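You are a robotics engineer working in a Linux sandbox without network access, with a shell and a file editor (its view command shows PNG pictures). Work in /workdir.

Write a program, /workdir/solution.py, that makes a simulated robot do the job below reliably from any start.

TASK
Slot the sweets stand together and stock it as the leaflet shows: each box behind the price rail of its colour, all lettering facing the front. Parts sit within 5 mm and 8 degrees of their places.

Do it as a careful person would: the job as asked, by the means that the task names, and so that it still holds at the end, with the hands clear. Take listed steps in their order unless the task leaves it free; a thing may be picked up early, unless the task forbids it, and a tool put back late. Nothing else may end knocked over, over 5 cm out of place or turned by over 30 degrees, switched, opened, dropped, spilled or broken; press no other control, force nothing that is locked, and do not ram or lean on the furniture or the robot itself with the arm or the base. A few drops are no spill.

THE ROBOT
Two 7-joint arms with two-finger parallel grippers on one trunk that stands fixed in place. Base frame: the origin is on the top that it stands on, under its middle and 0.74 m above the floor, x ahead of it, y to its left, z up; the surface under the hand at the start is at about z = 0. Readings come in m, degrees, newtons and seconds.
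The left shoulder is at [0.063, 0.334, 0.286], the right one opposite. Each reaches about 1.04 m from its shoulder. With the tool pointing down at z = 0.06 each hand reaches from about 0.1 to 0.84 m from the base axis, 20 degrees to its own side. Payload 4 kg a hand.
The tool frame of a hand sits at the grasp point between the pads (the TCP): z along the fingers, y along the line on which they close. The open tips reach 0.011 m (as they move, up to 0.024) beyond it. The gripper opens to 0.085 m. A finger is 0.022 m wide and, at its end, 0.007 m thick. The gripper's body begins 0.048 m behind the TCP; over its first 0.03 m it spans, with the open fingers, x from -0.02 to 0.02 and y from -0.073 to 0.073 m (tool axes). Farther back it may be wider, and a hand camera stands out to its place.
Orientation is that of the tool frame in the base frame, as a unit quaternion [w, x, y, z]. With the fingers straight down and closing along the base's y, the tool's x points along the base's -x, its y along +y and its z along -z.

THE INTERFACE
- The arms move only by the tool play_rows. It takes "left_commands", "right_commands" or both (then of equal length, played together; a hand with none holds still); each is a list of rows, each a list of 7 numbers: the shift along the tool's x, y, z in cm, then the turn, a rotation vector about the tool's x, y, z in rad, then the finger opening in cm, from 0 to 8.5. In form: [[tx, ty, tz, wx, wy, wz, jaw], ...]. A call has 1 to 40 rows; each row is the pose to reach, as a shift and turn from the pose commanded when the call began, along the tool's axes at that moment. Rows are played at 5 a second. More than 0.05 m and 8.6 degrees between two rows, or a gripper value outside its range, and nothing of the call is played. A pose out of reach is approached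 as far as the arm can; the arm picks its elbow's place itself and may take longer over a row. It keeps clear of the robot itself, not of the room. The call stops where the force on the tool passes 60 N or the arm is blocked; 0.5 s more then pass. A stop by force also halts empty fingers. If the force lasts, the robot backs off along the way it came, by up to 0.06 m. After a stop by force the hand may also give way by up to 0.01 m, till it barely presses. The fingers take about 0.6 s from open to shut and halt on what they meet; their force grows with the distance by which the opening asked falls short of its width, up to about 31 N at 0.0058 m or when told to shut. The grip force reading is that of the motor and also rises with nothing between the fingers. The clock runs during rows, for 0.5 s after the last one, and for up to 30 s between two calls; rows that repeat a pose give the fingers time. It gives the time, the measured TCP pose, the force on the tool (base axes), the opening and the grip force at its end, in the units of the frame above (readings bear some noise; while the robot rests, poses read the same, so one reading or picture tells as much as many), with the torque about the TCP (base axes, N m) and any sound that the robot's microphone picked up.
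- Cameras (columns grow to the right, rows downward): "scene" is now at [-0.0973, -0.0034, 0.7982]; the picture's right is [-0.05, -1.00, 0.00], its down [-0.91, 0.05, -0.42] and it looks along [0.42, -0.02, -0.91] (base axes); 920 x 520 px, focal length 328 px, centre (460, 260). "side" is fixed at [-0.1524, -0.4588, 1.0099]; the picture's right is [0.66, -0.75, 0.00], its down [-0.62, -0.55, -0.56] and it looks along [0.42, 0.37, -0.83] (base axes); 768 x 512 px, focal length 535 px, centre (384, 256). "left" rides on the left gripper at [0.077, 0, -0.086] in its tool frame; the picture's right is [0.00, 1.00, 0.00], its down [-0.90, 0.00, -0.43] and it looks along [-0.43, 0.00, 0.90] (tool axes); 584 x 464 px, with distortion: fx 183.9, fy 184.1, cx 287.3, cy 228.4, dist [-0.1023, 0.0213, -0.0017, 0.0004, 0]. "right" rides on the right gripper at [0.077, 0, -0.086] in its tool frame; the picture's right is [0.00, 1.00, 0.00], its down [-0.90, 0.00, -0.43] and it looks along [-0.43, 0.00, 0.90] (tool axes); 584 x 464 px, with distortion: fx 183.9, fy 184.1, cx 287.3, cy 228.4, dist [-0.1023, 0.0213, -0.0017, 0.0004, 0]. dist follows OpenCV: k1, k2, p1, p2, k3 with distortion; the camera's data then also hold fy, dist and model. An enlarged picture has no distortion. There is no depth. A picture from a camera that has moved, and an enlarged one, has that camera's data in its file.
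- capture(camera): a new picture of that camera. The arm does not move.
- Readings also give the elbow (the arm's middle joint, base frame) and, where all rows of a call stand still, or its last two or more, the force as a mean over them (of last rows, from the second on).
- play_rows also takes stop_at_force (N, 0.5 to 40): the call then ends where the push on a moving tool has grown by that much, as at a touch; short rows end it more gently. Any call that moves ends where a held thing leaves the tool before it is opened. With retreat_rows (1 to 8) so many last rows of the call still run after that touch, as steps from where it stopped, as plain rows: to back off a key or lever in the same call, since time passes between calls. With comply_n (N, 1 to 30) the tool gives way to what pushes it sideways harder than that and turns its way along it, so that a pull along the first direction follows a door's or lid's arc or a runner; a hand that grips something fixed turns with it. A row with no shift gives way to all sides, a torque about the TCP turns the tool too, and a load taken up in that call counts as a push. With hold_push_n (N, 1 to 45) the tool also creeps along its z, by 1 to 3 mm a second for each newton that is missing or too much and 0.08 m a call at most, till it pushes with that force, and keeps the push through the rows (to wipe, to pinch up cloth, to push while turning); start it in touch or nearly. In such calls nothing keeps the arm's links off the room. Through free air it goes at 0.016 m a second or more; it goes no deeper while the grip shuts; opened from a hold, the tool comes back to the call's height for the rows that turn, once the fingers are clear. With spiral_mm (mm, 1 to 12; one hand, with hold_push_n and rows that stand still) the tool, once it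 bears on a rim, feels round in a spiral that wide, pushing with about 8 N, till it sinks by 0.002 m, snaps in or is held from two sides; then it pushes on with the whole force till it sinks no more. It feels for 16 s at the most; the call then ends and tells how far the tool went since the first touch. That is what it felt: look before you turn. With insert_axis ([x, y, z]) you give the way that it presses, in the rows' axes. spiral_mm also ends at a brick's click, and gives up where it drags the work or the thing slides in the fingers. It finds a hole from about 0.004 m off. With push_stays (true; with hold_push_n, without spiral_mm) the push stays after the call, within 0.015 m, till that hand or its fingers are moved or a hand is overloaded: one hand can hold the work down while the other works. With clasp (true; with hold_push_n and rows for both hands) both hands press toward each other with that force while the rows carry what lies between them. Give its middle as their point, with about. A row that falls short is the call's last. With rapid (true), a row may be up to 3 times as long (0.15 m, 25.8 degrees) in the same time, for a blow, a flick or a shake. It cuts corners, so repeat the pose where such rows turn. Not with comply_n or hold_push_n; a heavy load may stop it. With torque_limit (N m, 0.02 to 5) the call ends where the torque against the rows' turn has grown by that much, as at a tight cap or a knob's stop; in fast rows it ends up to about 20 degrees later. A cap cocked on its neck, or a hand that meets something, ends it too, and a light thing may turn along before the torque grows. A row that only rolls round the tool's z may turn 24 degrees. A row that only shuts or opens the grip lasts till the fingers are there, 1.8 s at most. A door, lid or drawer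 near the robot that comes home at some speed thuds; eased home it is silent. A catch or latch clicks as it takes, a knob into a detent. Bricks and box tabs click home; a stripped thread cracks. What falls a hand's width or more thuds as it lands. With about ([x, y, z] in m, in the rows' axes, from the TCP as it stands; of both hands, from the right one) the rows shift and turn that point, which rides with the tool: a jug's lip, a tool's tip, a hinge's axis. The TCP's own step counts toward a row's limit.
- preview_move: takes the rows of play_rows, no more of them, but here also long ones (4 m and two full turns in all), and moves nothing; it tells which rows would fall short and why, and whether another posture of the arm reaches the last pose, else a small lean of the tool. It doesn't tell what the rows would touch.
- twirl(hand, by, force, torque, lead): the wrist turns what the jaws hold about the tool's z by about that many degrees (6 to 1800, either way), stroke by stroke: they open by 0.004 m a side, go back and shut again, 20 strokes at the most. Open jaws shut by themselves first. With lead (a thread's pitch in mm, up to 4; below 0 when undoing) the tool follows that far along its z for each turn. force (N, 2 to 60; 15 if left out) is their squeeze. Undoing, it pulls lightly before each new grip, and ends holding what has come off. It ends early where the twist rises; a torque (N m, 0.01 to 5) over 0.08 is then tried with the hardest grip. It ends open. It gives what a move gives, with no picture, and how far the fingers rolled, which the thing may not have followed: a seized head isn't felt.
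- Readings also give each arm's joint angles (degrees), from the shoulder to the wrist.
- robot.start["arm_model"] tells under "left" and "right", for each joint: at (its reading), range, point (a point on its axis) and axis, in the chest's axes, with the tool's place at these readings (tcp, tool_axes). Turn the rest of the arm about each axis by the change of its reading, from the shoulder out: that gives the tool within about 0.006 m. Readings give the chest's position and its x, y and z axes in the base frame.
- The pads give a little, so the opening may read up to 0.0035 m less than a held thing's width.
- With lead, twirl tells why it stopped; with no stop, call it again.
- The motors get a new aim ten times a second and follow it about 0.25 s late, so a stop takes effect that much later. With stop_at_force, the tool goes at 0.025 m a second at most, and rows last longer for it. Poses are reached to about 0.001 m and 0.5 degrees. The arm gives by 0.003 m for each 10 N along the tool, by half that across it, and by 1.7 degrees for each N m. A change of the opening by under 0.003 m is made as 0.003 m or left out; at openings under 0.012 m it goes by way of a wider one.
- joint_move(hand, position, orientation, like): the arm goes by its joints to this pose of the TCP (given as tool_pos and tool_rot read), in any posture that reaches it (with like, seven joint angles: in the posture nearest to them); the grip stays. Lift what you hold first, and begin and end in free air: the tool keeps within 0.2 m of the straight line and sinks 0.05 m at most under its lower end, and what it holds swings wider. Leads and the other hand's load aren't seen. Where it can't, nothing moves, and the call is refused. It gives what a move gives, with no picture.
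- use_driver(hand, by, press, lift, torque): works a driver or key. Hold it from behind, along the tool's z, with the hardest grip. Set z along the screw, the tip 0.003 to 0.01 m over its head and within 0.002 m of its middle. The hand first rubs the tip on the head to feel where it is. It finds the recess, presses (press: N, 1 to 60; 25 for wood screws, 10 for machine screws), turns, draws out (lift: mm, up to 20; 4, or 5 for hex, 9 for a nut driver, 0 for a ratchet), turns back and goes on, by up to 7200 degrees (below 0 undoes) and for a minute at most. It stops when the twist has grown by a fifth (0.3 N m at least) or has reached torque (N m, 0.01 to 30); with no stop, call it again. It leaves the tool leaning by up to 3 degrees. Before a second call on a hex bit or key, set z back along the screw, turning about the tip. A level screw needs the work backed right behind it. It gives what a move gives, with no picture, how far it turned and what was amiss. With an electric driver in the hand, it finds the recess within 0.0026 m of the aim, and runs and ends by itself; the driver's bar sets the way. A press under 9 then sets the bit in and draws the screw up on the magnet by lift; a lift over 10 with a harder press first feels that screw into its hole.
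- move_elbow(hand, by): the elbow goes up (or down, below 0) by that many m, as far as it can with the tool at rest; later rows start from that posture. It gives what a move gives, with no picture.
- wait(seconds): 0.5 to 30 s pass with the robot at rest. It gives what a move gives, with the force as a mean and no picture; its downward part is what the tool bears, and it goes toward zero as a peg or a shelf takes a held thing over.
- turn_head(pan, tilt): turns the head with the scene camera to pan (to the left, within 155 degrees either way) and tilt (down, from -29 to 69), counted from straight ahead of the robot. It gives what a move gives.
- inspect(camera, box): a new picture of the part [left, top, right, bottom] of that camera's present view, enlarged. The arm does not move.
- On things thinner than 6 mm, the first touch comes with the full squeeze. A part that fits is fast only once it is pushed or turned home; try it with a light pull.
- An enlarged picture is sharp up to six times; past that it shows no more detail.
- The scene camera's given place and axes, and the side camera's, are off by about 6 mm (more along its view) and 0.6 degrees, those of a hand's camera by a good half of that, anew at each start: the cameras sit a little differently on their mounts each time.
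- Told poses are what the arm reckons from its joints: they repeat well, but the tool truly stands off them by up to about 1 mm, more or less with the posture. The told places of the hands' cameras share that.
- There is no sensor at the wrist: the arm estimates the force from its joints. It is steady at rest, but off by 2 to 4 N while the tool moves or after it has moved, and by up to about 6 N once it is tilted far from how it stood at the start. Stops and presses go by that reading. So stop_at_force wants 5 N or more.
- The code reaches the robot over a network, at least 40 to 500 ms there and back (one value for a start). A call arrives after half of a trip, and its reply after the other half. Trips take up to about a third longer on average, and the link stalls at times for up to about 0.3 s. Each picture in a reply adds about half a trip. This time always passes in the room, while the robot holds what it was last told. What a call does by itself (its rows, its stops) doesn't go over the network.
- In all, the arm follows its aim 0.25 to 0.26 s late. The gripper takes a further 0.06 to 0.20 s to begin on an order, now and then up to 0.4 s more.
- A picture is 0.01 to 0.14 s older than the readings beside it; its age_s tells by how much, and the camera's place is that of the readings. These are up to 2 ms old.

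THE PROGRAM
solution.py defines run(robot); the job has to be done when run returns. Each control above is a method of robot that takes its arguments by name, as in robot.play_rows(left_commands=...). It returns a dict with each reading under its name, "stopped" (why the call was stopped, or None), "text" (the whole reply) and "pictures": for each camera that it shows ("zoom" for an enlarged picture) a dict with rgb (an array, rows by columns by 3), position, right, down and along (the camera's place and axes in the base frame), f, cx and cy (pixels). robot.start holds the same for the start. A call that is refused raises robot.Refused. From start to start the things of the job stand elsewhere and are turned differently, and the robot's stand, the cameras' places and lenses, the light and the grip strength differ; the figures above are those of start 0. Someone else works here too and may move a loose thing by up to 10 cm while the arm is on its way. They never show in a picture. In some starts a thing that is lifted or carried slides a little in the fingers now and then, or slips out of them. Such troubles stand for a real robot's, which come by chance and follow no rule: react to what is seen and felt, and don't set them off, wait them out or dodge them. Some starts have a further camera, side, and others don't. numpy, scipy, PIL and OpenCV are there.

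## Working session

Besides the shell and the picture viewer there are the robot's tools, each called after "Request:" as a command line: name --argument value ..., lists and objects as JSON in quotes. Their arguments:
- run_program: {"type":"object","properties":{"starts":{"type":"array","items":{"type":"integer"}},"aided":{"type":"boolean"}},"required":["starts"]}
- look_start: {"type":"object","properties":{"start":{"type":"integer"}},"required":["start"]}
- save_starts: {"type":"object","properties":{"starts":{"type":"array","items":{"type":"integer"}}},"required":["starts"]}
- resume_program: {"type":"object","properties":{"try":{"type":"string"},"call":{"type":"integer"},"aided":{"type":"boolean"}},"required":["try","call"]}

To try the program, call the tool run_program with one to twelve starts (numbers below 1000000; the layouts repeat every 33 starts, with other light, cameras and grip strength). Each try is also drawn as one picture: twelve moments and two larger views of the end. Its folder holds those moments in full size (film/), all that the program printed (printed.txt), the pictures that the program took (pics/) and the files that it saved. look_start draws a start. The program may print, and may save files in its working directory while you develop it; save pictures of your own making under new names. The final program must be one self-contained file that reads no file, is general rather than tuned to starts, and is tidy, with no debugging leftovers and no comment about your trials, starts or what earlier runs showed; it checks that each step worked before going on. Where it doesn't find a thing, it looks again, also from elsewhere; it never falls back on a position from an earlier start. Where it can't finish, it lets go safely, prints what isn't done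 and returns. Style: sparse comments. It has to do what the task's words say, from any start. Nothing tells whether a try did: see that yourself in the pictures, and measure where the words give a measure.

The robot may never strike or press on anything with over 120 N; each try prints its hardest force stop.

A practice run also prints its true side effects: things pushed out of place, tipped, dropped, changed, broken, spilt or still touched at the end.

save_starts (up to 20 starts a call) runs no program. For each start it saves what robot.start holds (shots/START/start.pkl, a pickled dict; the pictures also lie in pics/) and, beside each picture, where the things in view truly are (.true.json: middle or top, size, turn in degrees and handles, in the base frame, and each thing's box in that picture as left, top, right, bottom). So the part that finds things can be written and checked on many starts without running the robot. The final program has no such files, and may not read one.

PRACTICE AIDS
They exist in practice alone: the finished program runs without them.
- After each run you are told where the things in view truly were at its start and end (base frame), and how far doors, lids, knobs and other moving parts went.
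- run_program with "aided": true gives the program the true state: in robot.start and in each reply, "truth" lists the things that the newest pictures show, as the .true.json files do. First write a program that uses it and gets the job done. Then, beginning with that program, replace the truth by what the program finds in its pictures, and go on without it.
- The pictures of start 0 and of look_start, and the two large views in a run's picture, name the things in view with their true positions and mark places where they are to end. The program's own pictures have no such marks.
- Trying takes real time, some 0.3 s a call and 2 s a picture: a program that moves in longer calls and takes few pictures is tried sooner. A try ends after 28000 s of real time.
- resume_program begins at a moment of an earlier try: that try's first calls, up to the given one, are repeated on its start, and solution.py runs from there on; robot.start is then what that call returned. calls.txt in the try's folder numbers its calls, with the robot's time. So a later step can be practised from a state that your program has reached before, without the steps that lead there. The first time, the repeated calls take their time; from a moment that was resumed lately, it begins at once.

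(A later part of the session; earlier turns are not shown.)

```bash
cd /workdir && cat src/p5_job.py
```

```text
# ---------------------------------------------------------------- the job

RACK_TOP, RACK_PITCH = 16., 44.
RACK_LEVEL = Solid.of((-2000, 2000, -2000, 2000, 0, RACK_TOP))
KIT = [('header', 'yellow', 1), *[('rail', c, 1) for c in ROW_COLOURS], ('side', 'tan', 2), ('shelf', 'white', 3),
       *[('box', c, 3) for c in ROW_COLOURS]]
# Likely errors along and about a part's axes: where it lies, in the fingers, and on its seat.
LYING = {'side': (6, 5, 1, 1.5, .4, 2), 'shelf': (5, 6, 5, 3, 8, 2.5), 'header': (5, 8, 1, .4, 2, 2),
         'rail': (6, 10, 1, .4, 3, 2.5), 'box': (8, 8, .8, .3, .3, 8)}
PLAY = {'side': (.5, .4, 0, 1, 0, .15), 'shelf': (.5, .8, 0, 0, 0, .25), 'header': (.6, .8, 0, 0, 1.5, .3),
        'rail': (.4, .5, 0, 0, 3, .25), 'box': (.8, .8, 0, 0, 0, 1.5)}


def hand_eye(told, seen, rough):
    """The camera's offset and the base's pose that best explain the views of the base, and the worst misfit."""
    def errors(v):
        base = rough @ twist(v[6:])
        rows = [untwist(inv(base) @ A @ twist(v[:6]) @ B) / (.4, .4, .5, .1, .1, .08) for A, B in zip(told, seen)]
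        return np.r_[np.ravel(rows), v[:6] / (4, 4, 4, .5, .5, .5), base[2, 3] / .5, base[2, :2] / .001]

    v = np.zeros(12)
    for _ in range(4):
        e = errors(v)
        J = np.array([errors(v + d) - e for d in 1e-3 * np.eye(12)]).T / 1e-3
        v -= np.linalg.lstsq(J, e, rcond=None)[0]
    return twist(v[:6]), rough @ twist(v[6:]), abs(errors(v)[:-9]).max()


class Seat:
    """A place in the stand: it rests on supports, and the part enters it by depth."""

    def __init__(self, name, kind, colour, supports, spot, depth):
        self.name, self.kind, self.colour = name, kind, colour
        self.supports, self.spot, self.depth = supports, np.array(spot, float), depth
        self.part = None

    def goal(self):
        frames = [s.part.T for s in self.supports]
        if len(frames) == 1:
            return frames[0] @ shift(*self.spot)
        left, right = (apply(T, self.spot + (0, 0, self.depth)) for T in frames)
        y = unit(left - right)
        x = unit(np.cross(y, Z))
        return pose((left + right) / 2, np.array([x, y, np.cross(x, y)]).T) @ shift(z=-self.depth)

    def goals(self):
        leans = (0, 2.5, 4, 5) if self.kind == 'rail' else (0,)
        return [(self.goal() @ turn(Z, a), leans) for a in ((0, 180) if self.kind == 'box' else (0,))]

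    def nearest(self, T):
        return min((goal for goal, _ in self.goals()), key=lambda goal: apart(goal, T)[1])

    def error(self, T):
        return untwist(inv(self.nearest(T)) @ T)

    def spare(self):
        """By how much two supports stand too far apart."""
        if len(self.supports) == 1:
            return 0.
        left, right = (apply(s.part.T, self.spot + (0, 0, self.depth)) for s in self.supports)
        return norm(left - right) - 2 * SIDE_Y


def leaflet(base):
    """The seats in the order of the leaflet's steps."""
    foot = Seat('base', 'base', 'yellow', [], (0, 0, 0), 0)
    foot.part = base
    sides = [Seat(f'{name} side', 'side', 'tan', [foot], (0, y, BASE_TOP - SLOT_DEPTH), SLOT_DEPTH)
             for name, y in zip(HANDS, (SIDE_Y, -SIDE_Y))]
    shelves = [Seat(f'{name} shelf', 'shelf', 'white', sides, (x, 0, z), TAB_HEIGHT)
               for name, x, z in zip(('lowest', 'middle', 'top'), STEP_X, STEP_Z)]
    header = Seat('header', 'header', 'yellow', sides, (POST_X, 0, HEADER_FOOT), 15.)
    rows = list(zip(ROW_COLOURS, shelves))[::-1]
    rails = [Seat(f'{colour} rail', 'rail', colour, [shelf], (GROOVE_X, 0, SHELF_TOP - GROOVE_DEPTH), GROOVE_DEPTH)
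             for colour, shelf in rows]
    boxes = [Seat(f'{name} {colour} box', 'box', colour, [shelf], (POCKET_X, y, SHELF_TOP - POCKET_DEPTH), POCKET_DEPTH)
             for colour, shelf in rows for name, y in (('left', POCKET_PITCH), ('middle', 0), ('right', -POCKET_PITCH))]
    return sides + shelves + [header] + rails + boxes


def patch(centre, x, y, z=(0, 60)):
    return np.array(list(itertools.product((-x, 0, x), (-y, 0, y), z))) + (*centre[:2], 0)


class Bench:
    """What is known of the things on the table, and the means to get about and to look for them."""

    def __init__(self, robot):
        self.body = Body(robot)
        self.base = self.rack = None
        self.parts, self.seats = [], []
        self.clutter = np.zeros((0, 3))
        self.vacated = []
        self.backdrop, self.right_limit = Solid.of(), -np.inf

    # ------------------------------------------------------------ what is known

    def stand(self):
        return [self.base] + [p for p in self.parts if p.seat]

    def steady(self):
        return [p for p in self.stand() if p.kind in ('base', 'shelf')]

    def level(self):
        """Sets right what cannot change: the base lies flat and each part rests on its supports."""
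        fix = flat(*self.base.T[:2, 3], 0, heading(self.base.T)) @ inv(self.base.T)
        errors = {seat: seat.error(seat.part.T) for seat in self.seats if seat.part}
        for part in self.stand():
            part.T = fix @ part.T
        for seat, error in errors.items():
            seat.part.T = seat.nearest(seat.part.T) @ twist(error * np.greater(PLAY[seat.kind], 0))

    def outlines(self, views, parts):
        return [Outline(view, part, self.scenery(part)) for view in views for part in parts]

    def loose(self):
        held = [arm.held for arm in self.body.arms]
        return [p for p in self.parts if not p.seat and p not in held]

    def scenery(self, *without):
        solids = [p.solid() for p in [self.base] + self.parts if p not in without]
        if self.rack is not None:
            solids.append(Solid.of((-155, 101, -126, 126, 0, RACK_TOP)).at(self.rack))
        return Solid.join(solids)

    def fence(self):
        """Behind the work stand the leaflet, a carton and the wall: room that the arms keep out of."""
        x, y = self.base.T[:2, 3]

        def behind(kind, least, gap):
            return max([x + least] + [p.solid().corners()[:, 0].max() + gap for p in self.loose() if p.kind == kind])
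        board = Solid.of((0, 150, 130, 640, 0, 320)).at(shift(behind('shelf', 50, 28), y, 0) @ turn(Y, 18))
        self.backdrop = Solid.join([board, Solid.of((behind('side', 125, 56), x + 370, y - 520, y - 240, 0, 135),
                                                    (x + 350, x + 500, y - 900, y + 900, 0, 1200))])
        self.right_limit = min(y - 625, -440)

    def room(self, arm, *without, other=None):
        mate = self.body.other(arm)
        q = mate.q if other is None else other
        T = mate.kin.forward(q)[0]
        solids = [MAST_PLATE, self.backdrop, hand_solid(mate.width).at(T)]
        if mate.held:
            solids.append(mate.held.shape.solid.at(T @ mate.grip))
        if self.base:
            solids.append(self.scenery(arm.held, mate.held, *without))
        return Room(Solid.join(solids), np.vstack([MAST, mate.kin.spheres(q)[0]]), self.clutter, self.right_limit)

    # ------------------------------------------------------------ getting about

    def go(self, arm, q):
        body, room = self.body, self.room(arm)
        for _ in range(4):
            if abs(arm.q - q).max() < 22 and sum(apart(arm.T, arm.kin.forward(q)[0][0])) < 4:
                return
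            rise, postures, sink = route(arm, room, q)
            if rise and not body.move(arm, shift(z=rise) @ arm.aim, 30):
                raise Setback('the way up is blocked')
            rows, fit = glide(arm, room, postures)
            note('route', arm.name, rise, len(postures), sink, np.round(q), 'rows %d' % len(rows) if fit else 'joints')  #D
            try:
                while postures and not fit:
                    body.swing(arm, postures[0])
                    postures.pop(0)
            except Refusal:
                rows = glide(arm, room, postures)[0]
                body.play(arm, rows[:len(rows) // 2 + 2])
                continue
            if fit and not body.play(arm, rows) or sink and not body.move(arm, shift(z=-sink) @ arm.aim, 25):
                raise Setback(f'the way of the {arm.name} arm is blocked')
            return
        raise Setback(f'the {arm.name} arm does not get there')

    def rest(self, arm, lean=25):
        self.go(arm, arm.rest(lean))

    def viewpoint(self, arm, P, distance, aside=0., roll=None):
        """A posture from which the arm's camera shows the points P."""
        target, room = P.mean(0), self.room(arm)
        out = unit((target - arm.kin.points[1]) * (1, 1, 0))
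        hand, options = hand_solid(arm.width), []
        for i, lean in enumerate((.15, .45, .8, -.3, -.7)):
            z = unit(lean * out + aside * np.cross(Z, out) - Z)
            x = unit(np.cross(np.cross(z, out), z))
            for a in range(0, 360, 30):
                T = pose(target - distance * z, np.array([x, np.cross(z, x), z]).T) @ turn(Z, a) @ shift(-60, 0, 86)
                eye = (T @ self.body.mounts[arm.name])[:3, 3]
                for q in arm.kin.postures(T)[:3]:
                    if arm.kin.margin(q)[0] > 10 and sweep_gaps(arm, room, q[None]).min() > 28:
                        blocked = np.mean(spheres_hide(np.vstack([room.spheres, arm.kin.spheres(q)[0]]), eye, P)
                                          | hand.at(T).hides(eye, P))
                        wish = travel(arm.q, q) + (0 if roll is None else abs(q[6] - roll) / 15)
                        options.append((i + 12 * blocked + abs(q[2]) / 40 + wish, q))
            if options and min(o[0] for o in options) < i + 5:
                break
        if not options:
            raise Setback(f'the {arm.name} hand has no view of that place')
        return min(options, key=lambda o: o[0])[1]

    def peer(self, arm, P, distance, **wishes):
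        self.rest(self.body.other(arm))
        self.go(arm, self.viewpoint(arm, P, distance, **wishes))
        return self.body.look(arm.name, P)

    # ------------------------------------------------------------ finding things

    def find_base(self):
        body = self.body
        for name in ('scene', *HANDS):
            view = body.look(name, patch((380, 0), 260, 480))
            found = detect(view, 'base', 'yellow', (50, 800, -600, 600), Solid.of(), None, 2)
            keep('base', view, [r[0] for r in found], found)  #D
            for part, share, amount in sorted(found, key=lambda r: -r[2]):
                if share > .5 and amount > 70:
                    return part
        raise Setback('the base is not in sight')

    def fit(self, views, parts, freedom, spread, enough=.75, blurs=(2., 1.2, .7), reaches=(2., 1.2, .8)):
        """Refines a freedom; where the parts then agree poorly, searches the spread for something better."""
        refine(self.outlines(views, parts), [freedom], reaches)
        result = agreement(self.outlines(views, parts))
        if result[0] < enough:
            poses, v = [member.T for member in freedom.members], freedom.v.copy()
            search(self.outlines(views, parts), freedom, spread, blurs)
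            found, freedom.v = freedom.v, np.zeros(6)
            refine(self.outlines(views, parts), [freedom], reaches)
            freedom.v += found
            better = agreement(self.outlines(views, parts))
            if better[0] > result[0] + .05 and better[1] > 12:
                return better
            for member, T in zip(freedom.members, poses):
                member.T = T
            freedom.v = v
        return result

    def register(self, view, spread):
        """Corrects a view's pose by the stand."""
        parts, before = self.steady(), self.base.T
        result = self.fit([view], parts, Freedom(parts, spread, before), spread)
        back = before @ inv(self.base.T)
        for member in parts + [view]:
            member.T = back @ member.T
        return result

    def anchor(self, view):
        """Follows the stand in a view from the head, which stays put; tells whether the stand is found."""
        self.level()
        before, eye = self.base.T, view.T
        share, amount = self.register(view, (4, 4, 3, .2, .2, .5))
        for reach in (15, 40, 110, 110, 110):
            if share < .55:
                view.T = eye
                spread = (reach, reach, 0, 0, 0, 5 + reach / 4)
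                blurs = (2 + reach / 20, 1.5 + reach / 40, 2, 1)
                self.fit([view], self.steady(), Freedom(self.stand(), spread, self.base.T), spread, .55, blurs)
                share, amount = self.register(view, (3, 3, 3, .2, .2, .5))
        found = share > .55 and amount > 30
        T = eye @ inv(view.T) @ self.base.T
        T = flat(*T[:2, 3], 0, heading(T))
        moved, turned = apart(before, T)
        note('  anchor', np.round((share, amount, moved, turned), 2))  #D
        fix = (T if found and (moved > 2.5 or turned > .6) else before) @ inv(self.base.T)
        for member in self.stand() + [view]:
            member.T = fix @ member.T
        return found

    def calibrate(self, arm):
        """Finds how the hand's camera sits, from three views of the base that agree."""
        stations = ((.3, 85), (0, 0), (-.3, -85))[::int(np.sign(arm.q[6] or 1))]
        told, seen, rough = [], [], self.base.T
        for aside, roll in stations + stations[::-1][1:] + stations[1:] + stations[:2]:
            x, y = rough[:2, 3]
            view = self.peer(arm, apply(rough, patch((0, 0), 135, 145, (0, BASE_TOP))), 310, aside=aside, roll=roll)
            for base, share, amount in detect(view, 'base', 'yellow', (x - 250, x + 250, y - 250, y + 250),
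                                              Solid.of(), None, 1):
                keep('calibration', view, [base], (share, amount))  #D
                if share > .62 and amount > 80:
                    told, seen, rough = told[-2:] + [view.told], seen[-2:] + [inv(view.T) @ base.T], base.T
            if len(seen) == 3:
                offset, T, misfit = hand_eye(told, seen, rough)
                note('calibration', arm.name, untwist(offset), untwist(T), round(misfit, 1))  #D
                if misfit < 4:
                    self.body.cameras[arm.name].offset, self.base.T = offset, T
                    return
        raise Setback(f'the {arm.name} camera does not show the base well')

    def sightings(self, view, kind, colour, count):
        x, y = self.base.T[:2, 3]
        known = [self.base] + self.parts
        scenery = Solid.join([p.solid() for p in known] + [RACK_LEVEL] * (kind in ('header', 'rail', 'side')))
        if kind == 'side':
            slots = () if self.rack is None else (self.rack @ shift(RACK_PITCH * i, 0, 6) for i in (1, 2))
            return [settle(kind, colour, T @ turn(Z, a), view, scenery) for T in slots for a in (-90, 90)]
        ignored = Solid.join(p.solid() for p in known if p.colour == colour or (p.kind, colour) == ('header', 'red'))
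        return detect(view, kind, colour, (-160, x + 150, y - 640, y + 640), scenery, ignored, count + 1)

    def take_stock(self, views):
        """Adds the parts that the views show and that are not known yet; tells which kinds are still lacking."""
        lacking = []
        had = len(self.parts)  #D
        for kind, colour, count in KIT:
            count -= sum((p.kind, p.colour) == (kind, colour) for p in self.parts)
            found = [(amount * share ** 2 * min(view.scale(part.centre()), 1.2), part)
                     for view in (views if count else ())
                     for part, share, amount in self.sightings(view, kind, colour, count)
                     if share > .5 and amount > .12 * len(part.shape.points)]
            for merit, part in sorted(found, key=lambda r: -r[0]):
                if count and part.solid().gap(Solid.join(p.solid() for p in [self.base] + self.parts)) > -3.:
                    self.parts.append(part)
                    note('found', part, np.round(untwist(part.T), 1), round(merit))  #D
                    count -= 1
                    if kind == 'header' and self.rack is None:
                        self.rack = flat(*part.T[:2, 3], 0, heading(part.T))
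            lacking += [(kind, colour)] * count
        for v in views * (len(self.parts) != had or bool(lacking)): keep('stock', v, self.parts, lacking, self)  #D
        return lacking

    def stand_view(self):
        return self.body.look('scene', apply(self.base.T, patch((0, 0), 150, 160, (0, 120))))

    def scene_views(self):
        for arm in self.body.arms:
            self.rest(arm)
        x, y = self.base.T[:2, 3]
        return [self.body.look('scene', patch((x - 150, y + side * 260), 300, 400)) for side in (1, -1)]

    def calibrate_head(self):
        for arm in self.body.arms:
            self.rest(arm)
        view = self.stand_view()
        for _ in range(3):
            share, amount = self.register(view, (14, 14, 14, .6, .6, 1.5))
            note('scene', share, amount, untwist(inv(view.told) @ view.T))  #D
            if share > .6:
                self.body.cameras['scene'].offset = inv(view.told) @ view.T
                return
        raise Setback('the head camera does not show the base well')

    def overview(self, dx, dy, size=230):
        x, y = self.base.T[:2, 3] + (dx, dy)
        arms = sorted(self.body.arms, key=lambda arm: norm(arm.kin.points[1][:2] - (x, y)))
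        for arm in arms:
            try:
                return [self.peer(arm, patch((x, y), size, size), 1.9 * size)]
            except Setback:
                continue
        return []

    def hunt(self):
        """Looks from place after place for the parts that are lacking."""
        for spot in (None, (-150, 330), (-150, -330), (-230, 0), (-340, 440), (-340, -440), (60, 330), (60, -330), (190, 0)):
            if not self.review(self.overview(*spot) if spot else self.scene_views()):
                return

    def survey(self):
        body = self.body
        for arm in sorted(body.arms, key=lambda a: -a.T[2, 3]):
            self.rest(arm)
        body.face_table()
        self.base = self.find_base()
        self.seats = leaflet(self.base)
        self.fence()
        views = []
        for arm, side in zip(body.arms, (1, -1)):
            self.calibrate(arm)
            x, y = self.base.T[:2, 3]
            views.append(self.peer(arm, patch((x - 150, y + side * 330), 200, 260), 450))
        self.level()
        self.calibrate_head()
        if self.take_stock(self.scene_views() + views):
            self.hunt()
        self.fence()
        self.clutter = np.vstack([self.timber(view) for view in views])

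    def track(self, part, view):
        before = part.T
        share, amount = locate(part, view, self.scenery(part), LYING[part.kind])
        note('  track', part, np.round((share, amount), 2), untwist(inv(before) @ part.T))  #D
        if share < .5:
            part.T = before
        return share >= .5

    def in_view(self, part, view):
        """The share of the part's edge points that the view should show."""
        return len(Outline(view, part, self.scenery(part)).points) / len(part.shape.points)

    def review(self, views, parts=None):
        """Follows loose parts in the views, forgets those that are gone, and looks for what is lacking."""
        for part in self.loose() if parts is None else parts:
            shown = sorted((v for v in views if self.in_view(part, v) > .25), key=lambda v: -v.scale(part.centre()))
            if shown and not any(self.track(part, view) for view in shown):
                self.parts.remove(part)
        return self.take_stock(views)

    def timber(self, view):
        """Points of the wooden frame that the shelves lie on."""
        shelves = Solid.join(p.solid() for p in self.loose() if p.kind == 'shelf')
        if not len(shelves.c):
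            return np.zeros((0, 3))
        (x0, y0, _), (x1, y1, _) = shelves.corners().min(0) - 40, shelves.corners().max(0) + 40
        wood = view.from_above(view.tone('tan') * view.open_mask(self.scenery()), 11, (x0, x1, y0, y1), 3.) > .22
        i, j = np.nonzero(cv2.morphologyEx(np.uint8(wood), cv2.MORPH_OPEN, np.ones((2, 2), np.uint8), anchor=(0, 0)))
        P = np.c_[x0 + 3. * i, y0 + 3. * j, np.full(len(i), 9.)]
        return P[shelves.distance(P).min(0) < 40]
```

```bash
cd /workdir && cat src/p6_job.py
```

```text
# ---------------------------------------------------------------- the job

# For each long part: the axis along which it lies, and how far from the middle its two ends enter.
ENDS = {'side': (X, 102.), 'rail': (Y, 85.), 'shelf': (Y, SIDE_Y), 'header': (Y, SIDE_Y), 'box': (Y, 20.)}
LEAD = 7.
DITHER = (0, 0, .8, -.8, 0, 1.5, -1.5, 0)


class Job(Bench):

    # ------------------------------------------------------------ choosing what to do

    def cheapest(self, parts, goals, banned=(), leans=(25, 55)):
        arms = self.body.arms
        tolls = {arm: 3. * (self.body.other(arm).T[2, 3] < 500) for arm in arms}
        for lean in leans:
            plans = [best_plan(part, goals, {a: self.room(a, part, other=self.body.other(a).rest(lean)) for a in arms},
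                               tolls, banned) for part in parts]
            if any(plans):
                plan = min(filter(None, plans), key=lambda p: p.cost)
                plan.rest = lean
                return plan
        return None

    def free_spots(self, part):
        """Poses on the table where the part would stand well clear of everything."""
        x, y = self.base.T[:2, 3]
        spots = [T for kind, T in self.vacated if kind == part.kind]
        spots += sorted((flat(px, y + dy, 0, 0) for px in np.arange(130, x + 31, 30) for dy in np.arange(-480, 481, 30)),
                        key=lambda T: norm(T[:2, 3] - (250, 0)))
        others = Solid.join([self.scenery(part), self.backdrop, MAST_PLATE, Solid.of((x - 135, x + 125, y - 135, y + 135, 0, 200))])
        posts = np.vstack([MAST[:5]] + [arm.kin.spheres(arm.q)[0, :5] for arm in self.body.arms])
        frames = Solid.join(SHAPES[kind].solid.at(T) for kind, T in self.vacated if kind == 'shelf')
        taken = []
        for T in spots:
            solid = part.shape.solid.at(T)
            if solid.gap(others) > 22 and solid.gap_to_spheres(posts) > 60 \
                    and all(apart(T, other)[0] > 50 for other in taken) \
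                    and (T[2, 3] > 2 or solid.distance(self.clutter).min(initial=99) > 25 and solid.gap(frames) > 10):
                taken.append(T)
                yield T

    def aside(self, part, seat, banned):
        """A plan that sets the part down on the table; with a seat, so that it can be taken from there to that."""
        lying = part.T
        for T in itertools.islice(self.free_spots(part), 8):
            goals = [(T @ turn(Z, a), (0,)) for a in ((0, 180) if T[2, 3] < 2 else (0,))]
            plan = self.cheapest([part], goals, banned)
            if plan:
                part.T = plan.goal
                onward = seat is None or self.cheapest([part], seat.goals())
                part.T = lying
                if onward:
                    plan.final = False
                    return plan
        return None

    def plan(self, seat, banned):
        way = SHAPES[seat.kind].solid.at([shift(z=h) @ seat.goal() for h in (0, 15, 30)])
        parts = [p for p in self.loose() if (p.kind, p.colour) == (seat.kind, seat.colour)]
        blocking = [p for p in self.loose() if p.solid().gap(way) < 1]
        if not parts:
            raise Setback(f'no {seat.colour} {seat.kind} is in sight')
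        if blocking:
            parts = blocking[:1]
        fitting = [p for p in parts if (p.kind, p.colour) == (seat.kind, seat.colour)]
        plan = self.cheapest(fitting, seat.goals(), banned)
        if plan:
            return plan
        neighbours = [p for p in self.loose() if p not in parts and p.solid().gap(Solid.join(q.solid() for q in parts)) < 38]
        for part in parts + neighbours:
            plan = part.kind in ('box', 'shelf') and self.aside(part, seat if part in fitting else None, banned)
            if plan:
                return plan
        raise Setback(f'there is no way to bring a {seat.colour} {seat.kind} to its place')

    # ------------------------------------------------------------ taking a part

    def shown(self, name, P):
        """Those of the points that the robot doesn't hide from the camera."""
        hands, arms = self.body.blockers()
        eye = self.body.camera_pose(name)[:3, 3]
        seen = ~(hands.hides(eye, P) | spheres_hide(arms, eye, P))
        return P[seen] if seen.sum() > 3 else P

    def examine(self, arm, part, spot):
        """Measures a part under the hand, and its neighbours; tells whether it is still there."""
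        body = self.body
        near = [p for p in self.loose() if p is not part and p.solid().gap(part.solid(), 70.) < 70]
        view = body.look(arm.name, self.shown(arm.name, np.vstack([apply(part.T, part.shape.points), patch(spot, 70, 70)])))
        found = self.track(part, view)
        gone = [p for p in near if self.in_view(p, view) > .25 and not self.track(p, view)]
        keep('pick', view, [part] + near, None, self)  #D
        if not found:
            self.parts.remove(part)
        if gone or not found:
            if self.review([body.look(arm.name, patch(spot, 220, 220))], gone):
                self.hunt()
                return False
        return found

    def fetch(self, seat):
        body, banned = self.body, set()
        for _ in range(8):
            plan = self.plan(seat, banned)
            arm, part, grasp = plan.arm, plan.part, plan.grasp
            note('plan', seat.name, arm.name, 'cost %.1f' % plan.cost, 'at', np.round(untwist(part.T)), 'G', np.round(grasp.G[:3, 3]), np.round(grasp.G[:3, 2], 2), np.round(grasp.G[:3, 0], 1), plan.opening, plan.lean, plan.rest, '' if plan.final else 'ASIDE %s' % untwist(plan.goal))  #D
            self.rest(body.other(arm), plan.rest)
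            body.set_jaw(arm, plan.opening)
            self.go(arm, plan.pick)
            expected = part.T
            if not self.examine(arm, part, (part.T @ grasp.G)[:3, 3]):
                continue
            moved, turned = apart(expected, part.T)
            if moved > 20 or turned > 15 or pick_gap(self.room(arm, part), part, grasp, plan.opening) < 1.5:
                continue
            if not body.reaches(arm, part.T @ grasp.G):
                note('  out of reach')  #D
                banned.add((arm, grasp))
                continue
            self.take(arm, part, grasp)
            return plan
        raise Setback(f'there is no hold on a {seat.colour} {seat.kind}')

    def grip(self, arm, part, grasp):
        self.body.set_jaw(arm, grasp.width - 3.2 if part.kind == 'box' else 0)
        return -2.5 < arm.width - grasp.width < 2

    def take(self, arm, part, grasp):
        body, T, up, opening = self.body, part.T @ grasp.G, upward(part), arm.jaw
        body.move(arm, pose(48 * up) @ T)
        for _ in range(2):
            if body.move(arm, T, 5., stop_at_force=9) or (arm.T - T)[:3, 3] @ up < 3:
                break
        else:
            body.move(arm, pose(HOVER * up) @ T)
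            raise Setback(f'the fingers met something on their way to the {part}')
        if not self.grip(arm, part, grasp):
            note('  width', arm.width)  #D
            body.set_jaw(arm, opening)
            body.move(arm, pose(HOVER * up) @ T)
            raise Setback(f'the fingers did not close on the {part}')
        note('  gripped', round(arm.width, 1), arm.force, untwist(inv(T) @ arm.T))  #D
        self.vacated.append((part.kind, part.T))
        arm.held, arm.held_width, arm.grasp = part, arm.width, grasp
        arm.grip = twist(untwist(inv(arm.T) @ T) * (1, 0, 1, 0, 1, 0)) @ inv(grasp.G)
        body.play(arm, [pose(h * up) @ arm.aim for h in (3, 9, 18, 32, 48, HOVER)])

    def let_go(self, arm):
        """Opens a little first, so that a thin part that is flicked falls back upright."""
        body, grasp, part = self.body, arm.grasp, arm.held
        arm.held = None
        if part.kind == 'side':
            body.play(arm, [arm.aim] * 4, jaw=12.5)
        body.set_jaw(arm, grasp.release)
        body.play(arm, [shift(z=h) @ arm.aim for h in (6, 18, 38, HOVER)])

    def set_down(self, arm, goal, posture):
        T = goal @ inv(arm.grip)
        self.go(arm, arm.kin.solve(shift(z=HOVER) @ T, posture)[0][0])
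        self.body.move(arm, shift(z=25) @ T, 20)
        self.body.move(arm, shift(z=-2) @ T, 4, stop_at_force=7)
        part = arm.held
        self.let_go(arm)
        part.T = goal

    # ------------------------------------------------------------ measuring at the stand

    def witness(self, arm, P):
        """A second view of the points, from the head or else from the other hand."""
        scenery = self.scenery(arm.held).grown(-1)
        hands, arms = self.body.blockers()

        def worth(name):
            T = self.body.camera_pose(name)
            inside = unit(apply(inv(T), P))[:, 2] > .65
            return np.mean(inside & ~Solid.join([hands, scenery]).hides(T[:3, 3], P) & ~spheres_hide(arms, T[:3, 3], P))
        view, mate = self.stand_view(), self.body.other(arm).name
        views = [view] if self.anchor(view) else []
        if (not views or worth('scene') < .5 * worth(mate)) and worth(mate) > .15:
            view = self.body.look(mate, np.vstack([P, self.base.solid().corners()]))
            share, amount = self.register(view, (4, 4, 4, .3, .3, .4))
            note('  witness', mate, np.round((worth(mate), worth('scene'), share, amount), 2))  #D
            views += [view] * bool(share > .55 and amount > 30)
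        return views

    def sight(self, arm, seat, part):
        """Measures the part, held or let go, together with the stand; gives the share of its outline that is found."""
        self.level()
        own = apply(part.T, part.shape.points)
        around = apply(seat.goal(), part.shape.solid.grown(14).corners())
        near = np.vstack([apply(s.part.T, s.part.shape.points) for s in seat.supports])
        view = self.body.look(arm.name, self.shown(arm.name, np.vstack([own, around, near])))
        hidden = near[~view.shows(near, Solid.of())]
        subject = hidden if len(seat.supports) == 2 and arm.held and len(hidden) else own
        others = []
        for second in (part.kind != 'box', True):
            if second and not others:
                others = self.witness(arm, subject)
            whole = Freedom(self.stand() + others + [part] * (not arm.held and not part.seat),
                            (2, 2, 1.5, .15, .15, .3), self.base.T)
            share = self.fit([view], self.steady(), whole, (4, 4, 2.5, .2, .2, .6), .7, (1.5, .8))[0]
            if share > .5 or others:
                break
        if share < .5 and not others:
            raise Setback('the stand is not where it was')
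        views = [view] + others
        freedoms = [whole] + [Freedom([v], (3, 3, 3, .2, .2, .2)) for v in others]
        firm = [p for p in self.stand() if p.kind in ('base', 'side', 'shelf') and p is not part]
        for p in firm[1:]:
            freedoms.append(Freedom([p], np.add(PLAY[p.kind], (0, 0, .15, .05, .05, 0))))
            if p.kind == 'side' and len(seat.supports) == 2:
                self.fit(views, [p], freedoms[-1], (0, 0, 0, 4.5, 0, 0), .8, (1.5, .9, .5), ())
                freedoms[-1].v[:] = 0
        if arm.held:
            play = Freedom([part], (3, .4, 3, .2, 2.5, .2), arm.T @ shift(z=12))
            self.fit(views, [part], play, (4, 1, 5, .4, 3, .4), .9, (1.5, .9, .5), (1.5, 1.))
            self.fit(views, [part], play, (14, 1, 24, .4, 14, .4), .7, (1.5, .9, .5), (1.5, 1.))
        else:
            play = Freedom([part], np.add(PLAY[part.kind], (.6, .6, .6, .6, .6, .3)))
            self.fit(views, [part], play, 2 * play.sigma + (0, 0, seat.depth, 2, 2, 0), .8, (1.5, .9, .5), (1.5, 1.))
        found = play.v.copy()  #D
        play.v *= .3
        for reaches in ((1.5, 1.), (.7, .5)):
            refine(self.outlines(views, firm + [part]), freedoms + [play], reaches)
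        if arm.held:
            arm.grip = inv(arm.T) @ part.T
        note('  sight whole', whole.v, 'play', play.v + .7 * found, 'leans', np.array([p.seat.error(p.T)[3] for p in firm if p.kind == 'side']), 'spare %.1f' % seat.spare(), 'error', seat.error(part.T))  #D
        for v in views: keep('sight', v, firm + [part], (*agreement(self.outlines([v], [part])), *agreement(self.outlines([v], firm))), self)  #D
        return agreement(self.outlines(views, [part]))[0]

    # ------------------------------------------------------------ putting a part in its place

    def align(self, arm, target, point):
        """Brings a point of the held part over its target by the arm's readings, coming from above each time."""
        for _ in range(3):
            off = apply(target, point) - apply(arm.held.T, point)
            note('    align', off)  #D
            if abs(off[1]) < .45 and abs(off[0]) < .8:
                return
            aim = pose(off * (.8, .8, 0)) @ arm.aim
            self.body.play(arm, [shift(z=h) @ aim for h in (2, 2, 1, 0)])

    def offer(self, arm, seat, lean, dither):
        """Lowers the part into its seat, one end ahead of the other; tells how high it has stayed."""
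        body, part = self.body, arm.held
        goal = seat.nearest(part.T)
        axis, half = ENDS[part.kind]
        on_tabs, hand = len(seat.supports) == 2, inv(arm.grip)
        axis = axis * (np.sign(hand[:3, 0 if on_tabs else 3] @ axis) or 1)
        across = np.cross(Z, axis)
        slope = 0 if part.kind == 'box' else np.degrees(LEAD / 2 / half)

        def at(height, slide=0., tilt=0., aside=0.):
            end = pose(half * axis)
            return (goal @ pose(slide * axis + aside * across + height * Z) @ turn(Y, -lean)
                    @ end @ turn(across, tilt) @ inv(end))
        first, second = (seat.spare() / 2, dither - seat.spare() / 2) if on_tabs else (-2., 1.) if slope else (0., 0.)
        entry = at(seat.depth + 3, first, slope)
        above = shift(z=max(0., (part.T - entry)[2, 3])) @ entry
        body.play(arm, body.line(arm.aim, above @ hand, 20) + body.line(above @ hand, shift(z=3) @ entry @ hand, 15)
                  + [shift(z=h) @ entry @ hand for h in (1.5, 0)])
        if on_tabs:
            self.align(arm, entry, half * axis)
        trim = pose((arm.aim - entry @ hand)[:3, 3] * (on_tabs, on_tabs, 0))
        heights = np.linspace(seat.depth + 2, seat.depth - LEAD / 2, 6 if on_tabs else 13)
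        sway = (0 if on_tabs else 1.) * np.exp(.5j * np.pi * np.arange(len(heights)))
        sway[-1] = 0
        body.play(arm, [trim @ at(h, first + s.real * (not slope), slope, s.imag + dither * (not on_tabs)) @ hand
                        for h, s in zip(heights, sway)])
        lag = (arm.T - arm.aim)[2, 3]
        note('    entered', seat.error(part.T), 'lag %.1f' % lag, arm.force)  #D
        if lag > 2 and arm.force[2] > 5:
            return seat.depth
        way = [at(heights[-1], second, slope)] * 2 + [at(heights[-1] - k * .3, second, slope * (1 - k / 5)) for k in range(1, 6)]
        way = (way if slope else []) + [at(h, 0) for h in np.arange(heights[-1] - 3, 0, -2.)] + [at(-.8)]
        if not body.play(arm, [trim @ T @ hand for T in way], stop_at_force=12) \
                and 2 < seat.error(part.T)[2] < seat.depth - 5:
            body.move(arm, trim @ at(-.8) @ hand, 1.5, stop_at_force=16)
        note('    pushed', seat.error(part.T), arm.force)  #D
        return seat.error(part.T)[2]

    def straighten(self, arm, seat, part, held_at):
        """Takes a leaning side between the fingers once more."""
        for _ in range(3):
            if abs(seat.error(part.T)[3]) < 1.2:
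                return
            self.body.set_jaw(arm, 36)
            self.body.move(arm, shift(z=2) @ held_at, 5, stop_at_force=8)
            self.grip(arm, part, arm.grasp)
            arm.held, arm.grip = part, inv(held_at) @ seat.goal()
            self.let_go(arm)
            part.T = seat.goal()
            self.sight(arm, seat, part)

    def place(self, seat, plan):
        body, arm, part = self.body, plan.arm, plan.part
        hover = plan.goal @ shift(-18 * (part.kind == 'shelf'), 0, HOVER) @ turn(Y, -plan.lean) @ inv(arm.grip)
        self.go(arm, arm.kin.solve(hover, plan.place)[0][0])
        for dither in DITHER:
            self.sight(arm, seat, part)
            high = self.offer(arm, seat, plan.lean, dither)
            if high < 2.2:
                break
            body.move(arm, shift(z=seat.depth + 16 - seat.error(part.T)[2]) @ arm.aim, 8)
        else:
            raise Setback(f'the {seat.name} does not go in')
        held_at = arm.aim
        self.let_go(arm)
        part.T = seat.nearest(part.T)
        share = self.sight(arm, seat, part)
        if part.kind == 'side':
            self.straighten(arm, seat, part, held_at)
        error = seat.error(part.T)
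        note('PLACED', seat.name, seat.error(part.T), round(share, 2))  #D
        if share < .3 or max(*abs(error[:2]), error[2]) > 3.5 or abs(error[3:]).max() > 7:
            raise Setback(f'the {seat.name} does not sit in its place')
        part.seat, seat.part = seat, part

    # ------------------------------------------------------------ the whole job

    def recover(self, setback):
        if isinstance(setback, Dropped):
            self.parts.remove(setback.part)
            keep('dropped', self.body.look(setback.arm.name, patch(setback.arm.T[:3, 3], 250, 250)), [], untwist(setback.arm.T))  #D
        for arm in self.body.arms:
            if arm.held:
                kind, T = self.vacated[-1]
                self.set_down(arm, T, arm.q)
        if isinstance(setback, Dropped) or len(self.parts) < len(self.seats):
            self.hunt()

    def fill(self, seat):
        for _ in range(4):
            try:
                plan = self.fetch(seat)
                if plan.final:
                    return self.place(seat, plan)
                self.set_down(plan.arm, plan.goal, plan.place)
            except Setback as setback:
                note('SETBACK', setback)  #D
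                self.recover(setback)
        raise Setback(f'the {seat.name} is not in its place')
```

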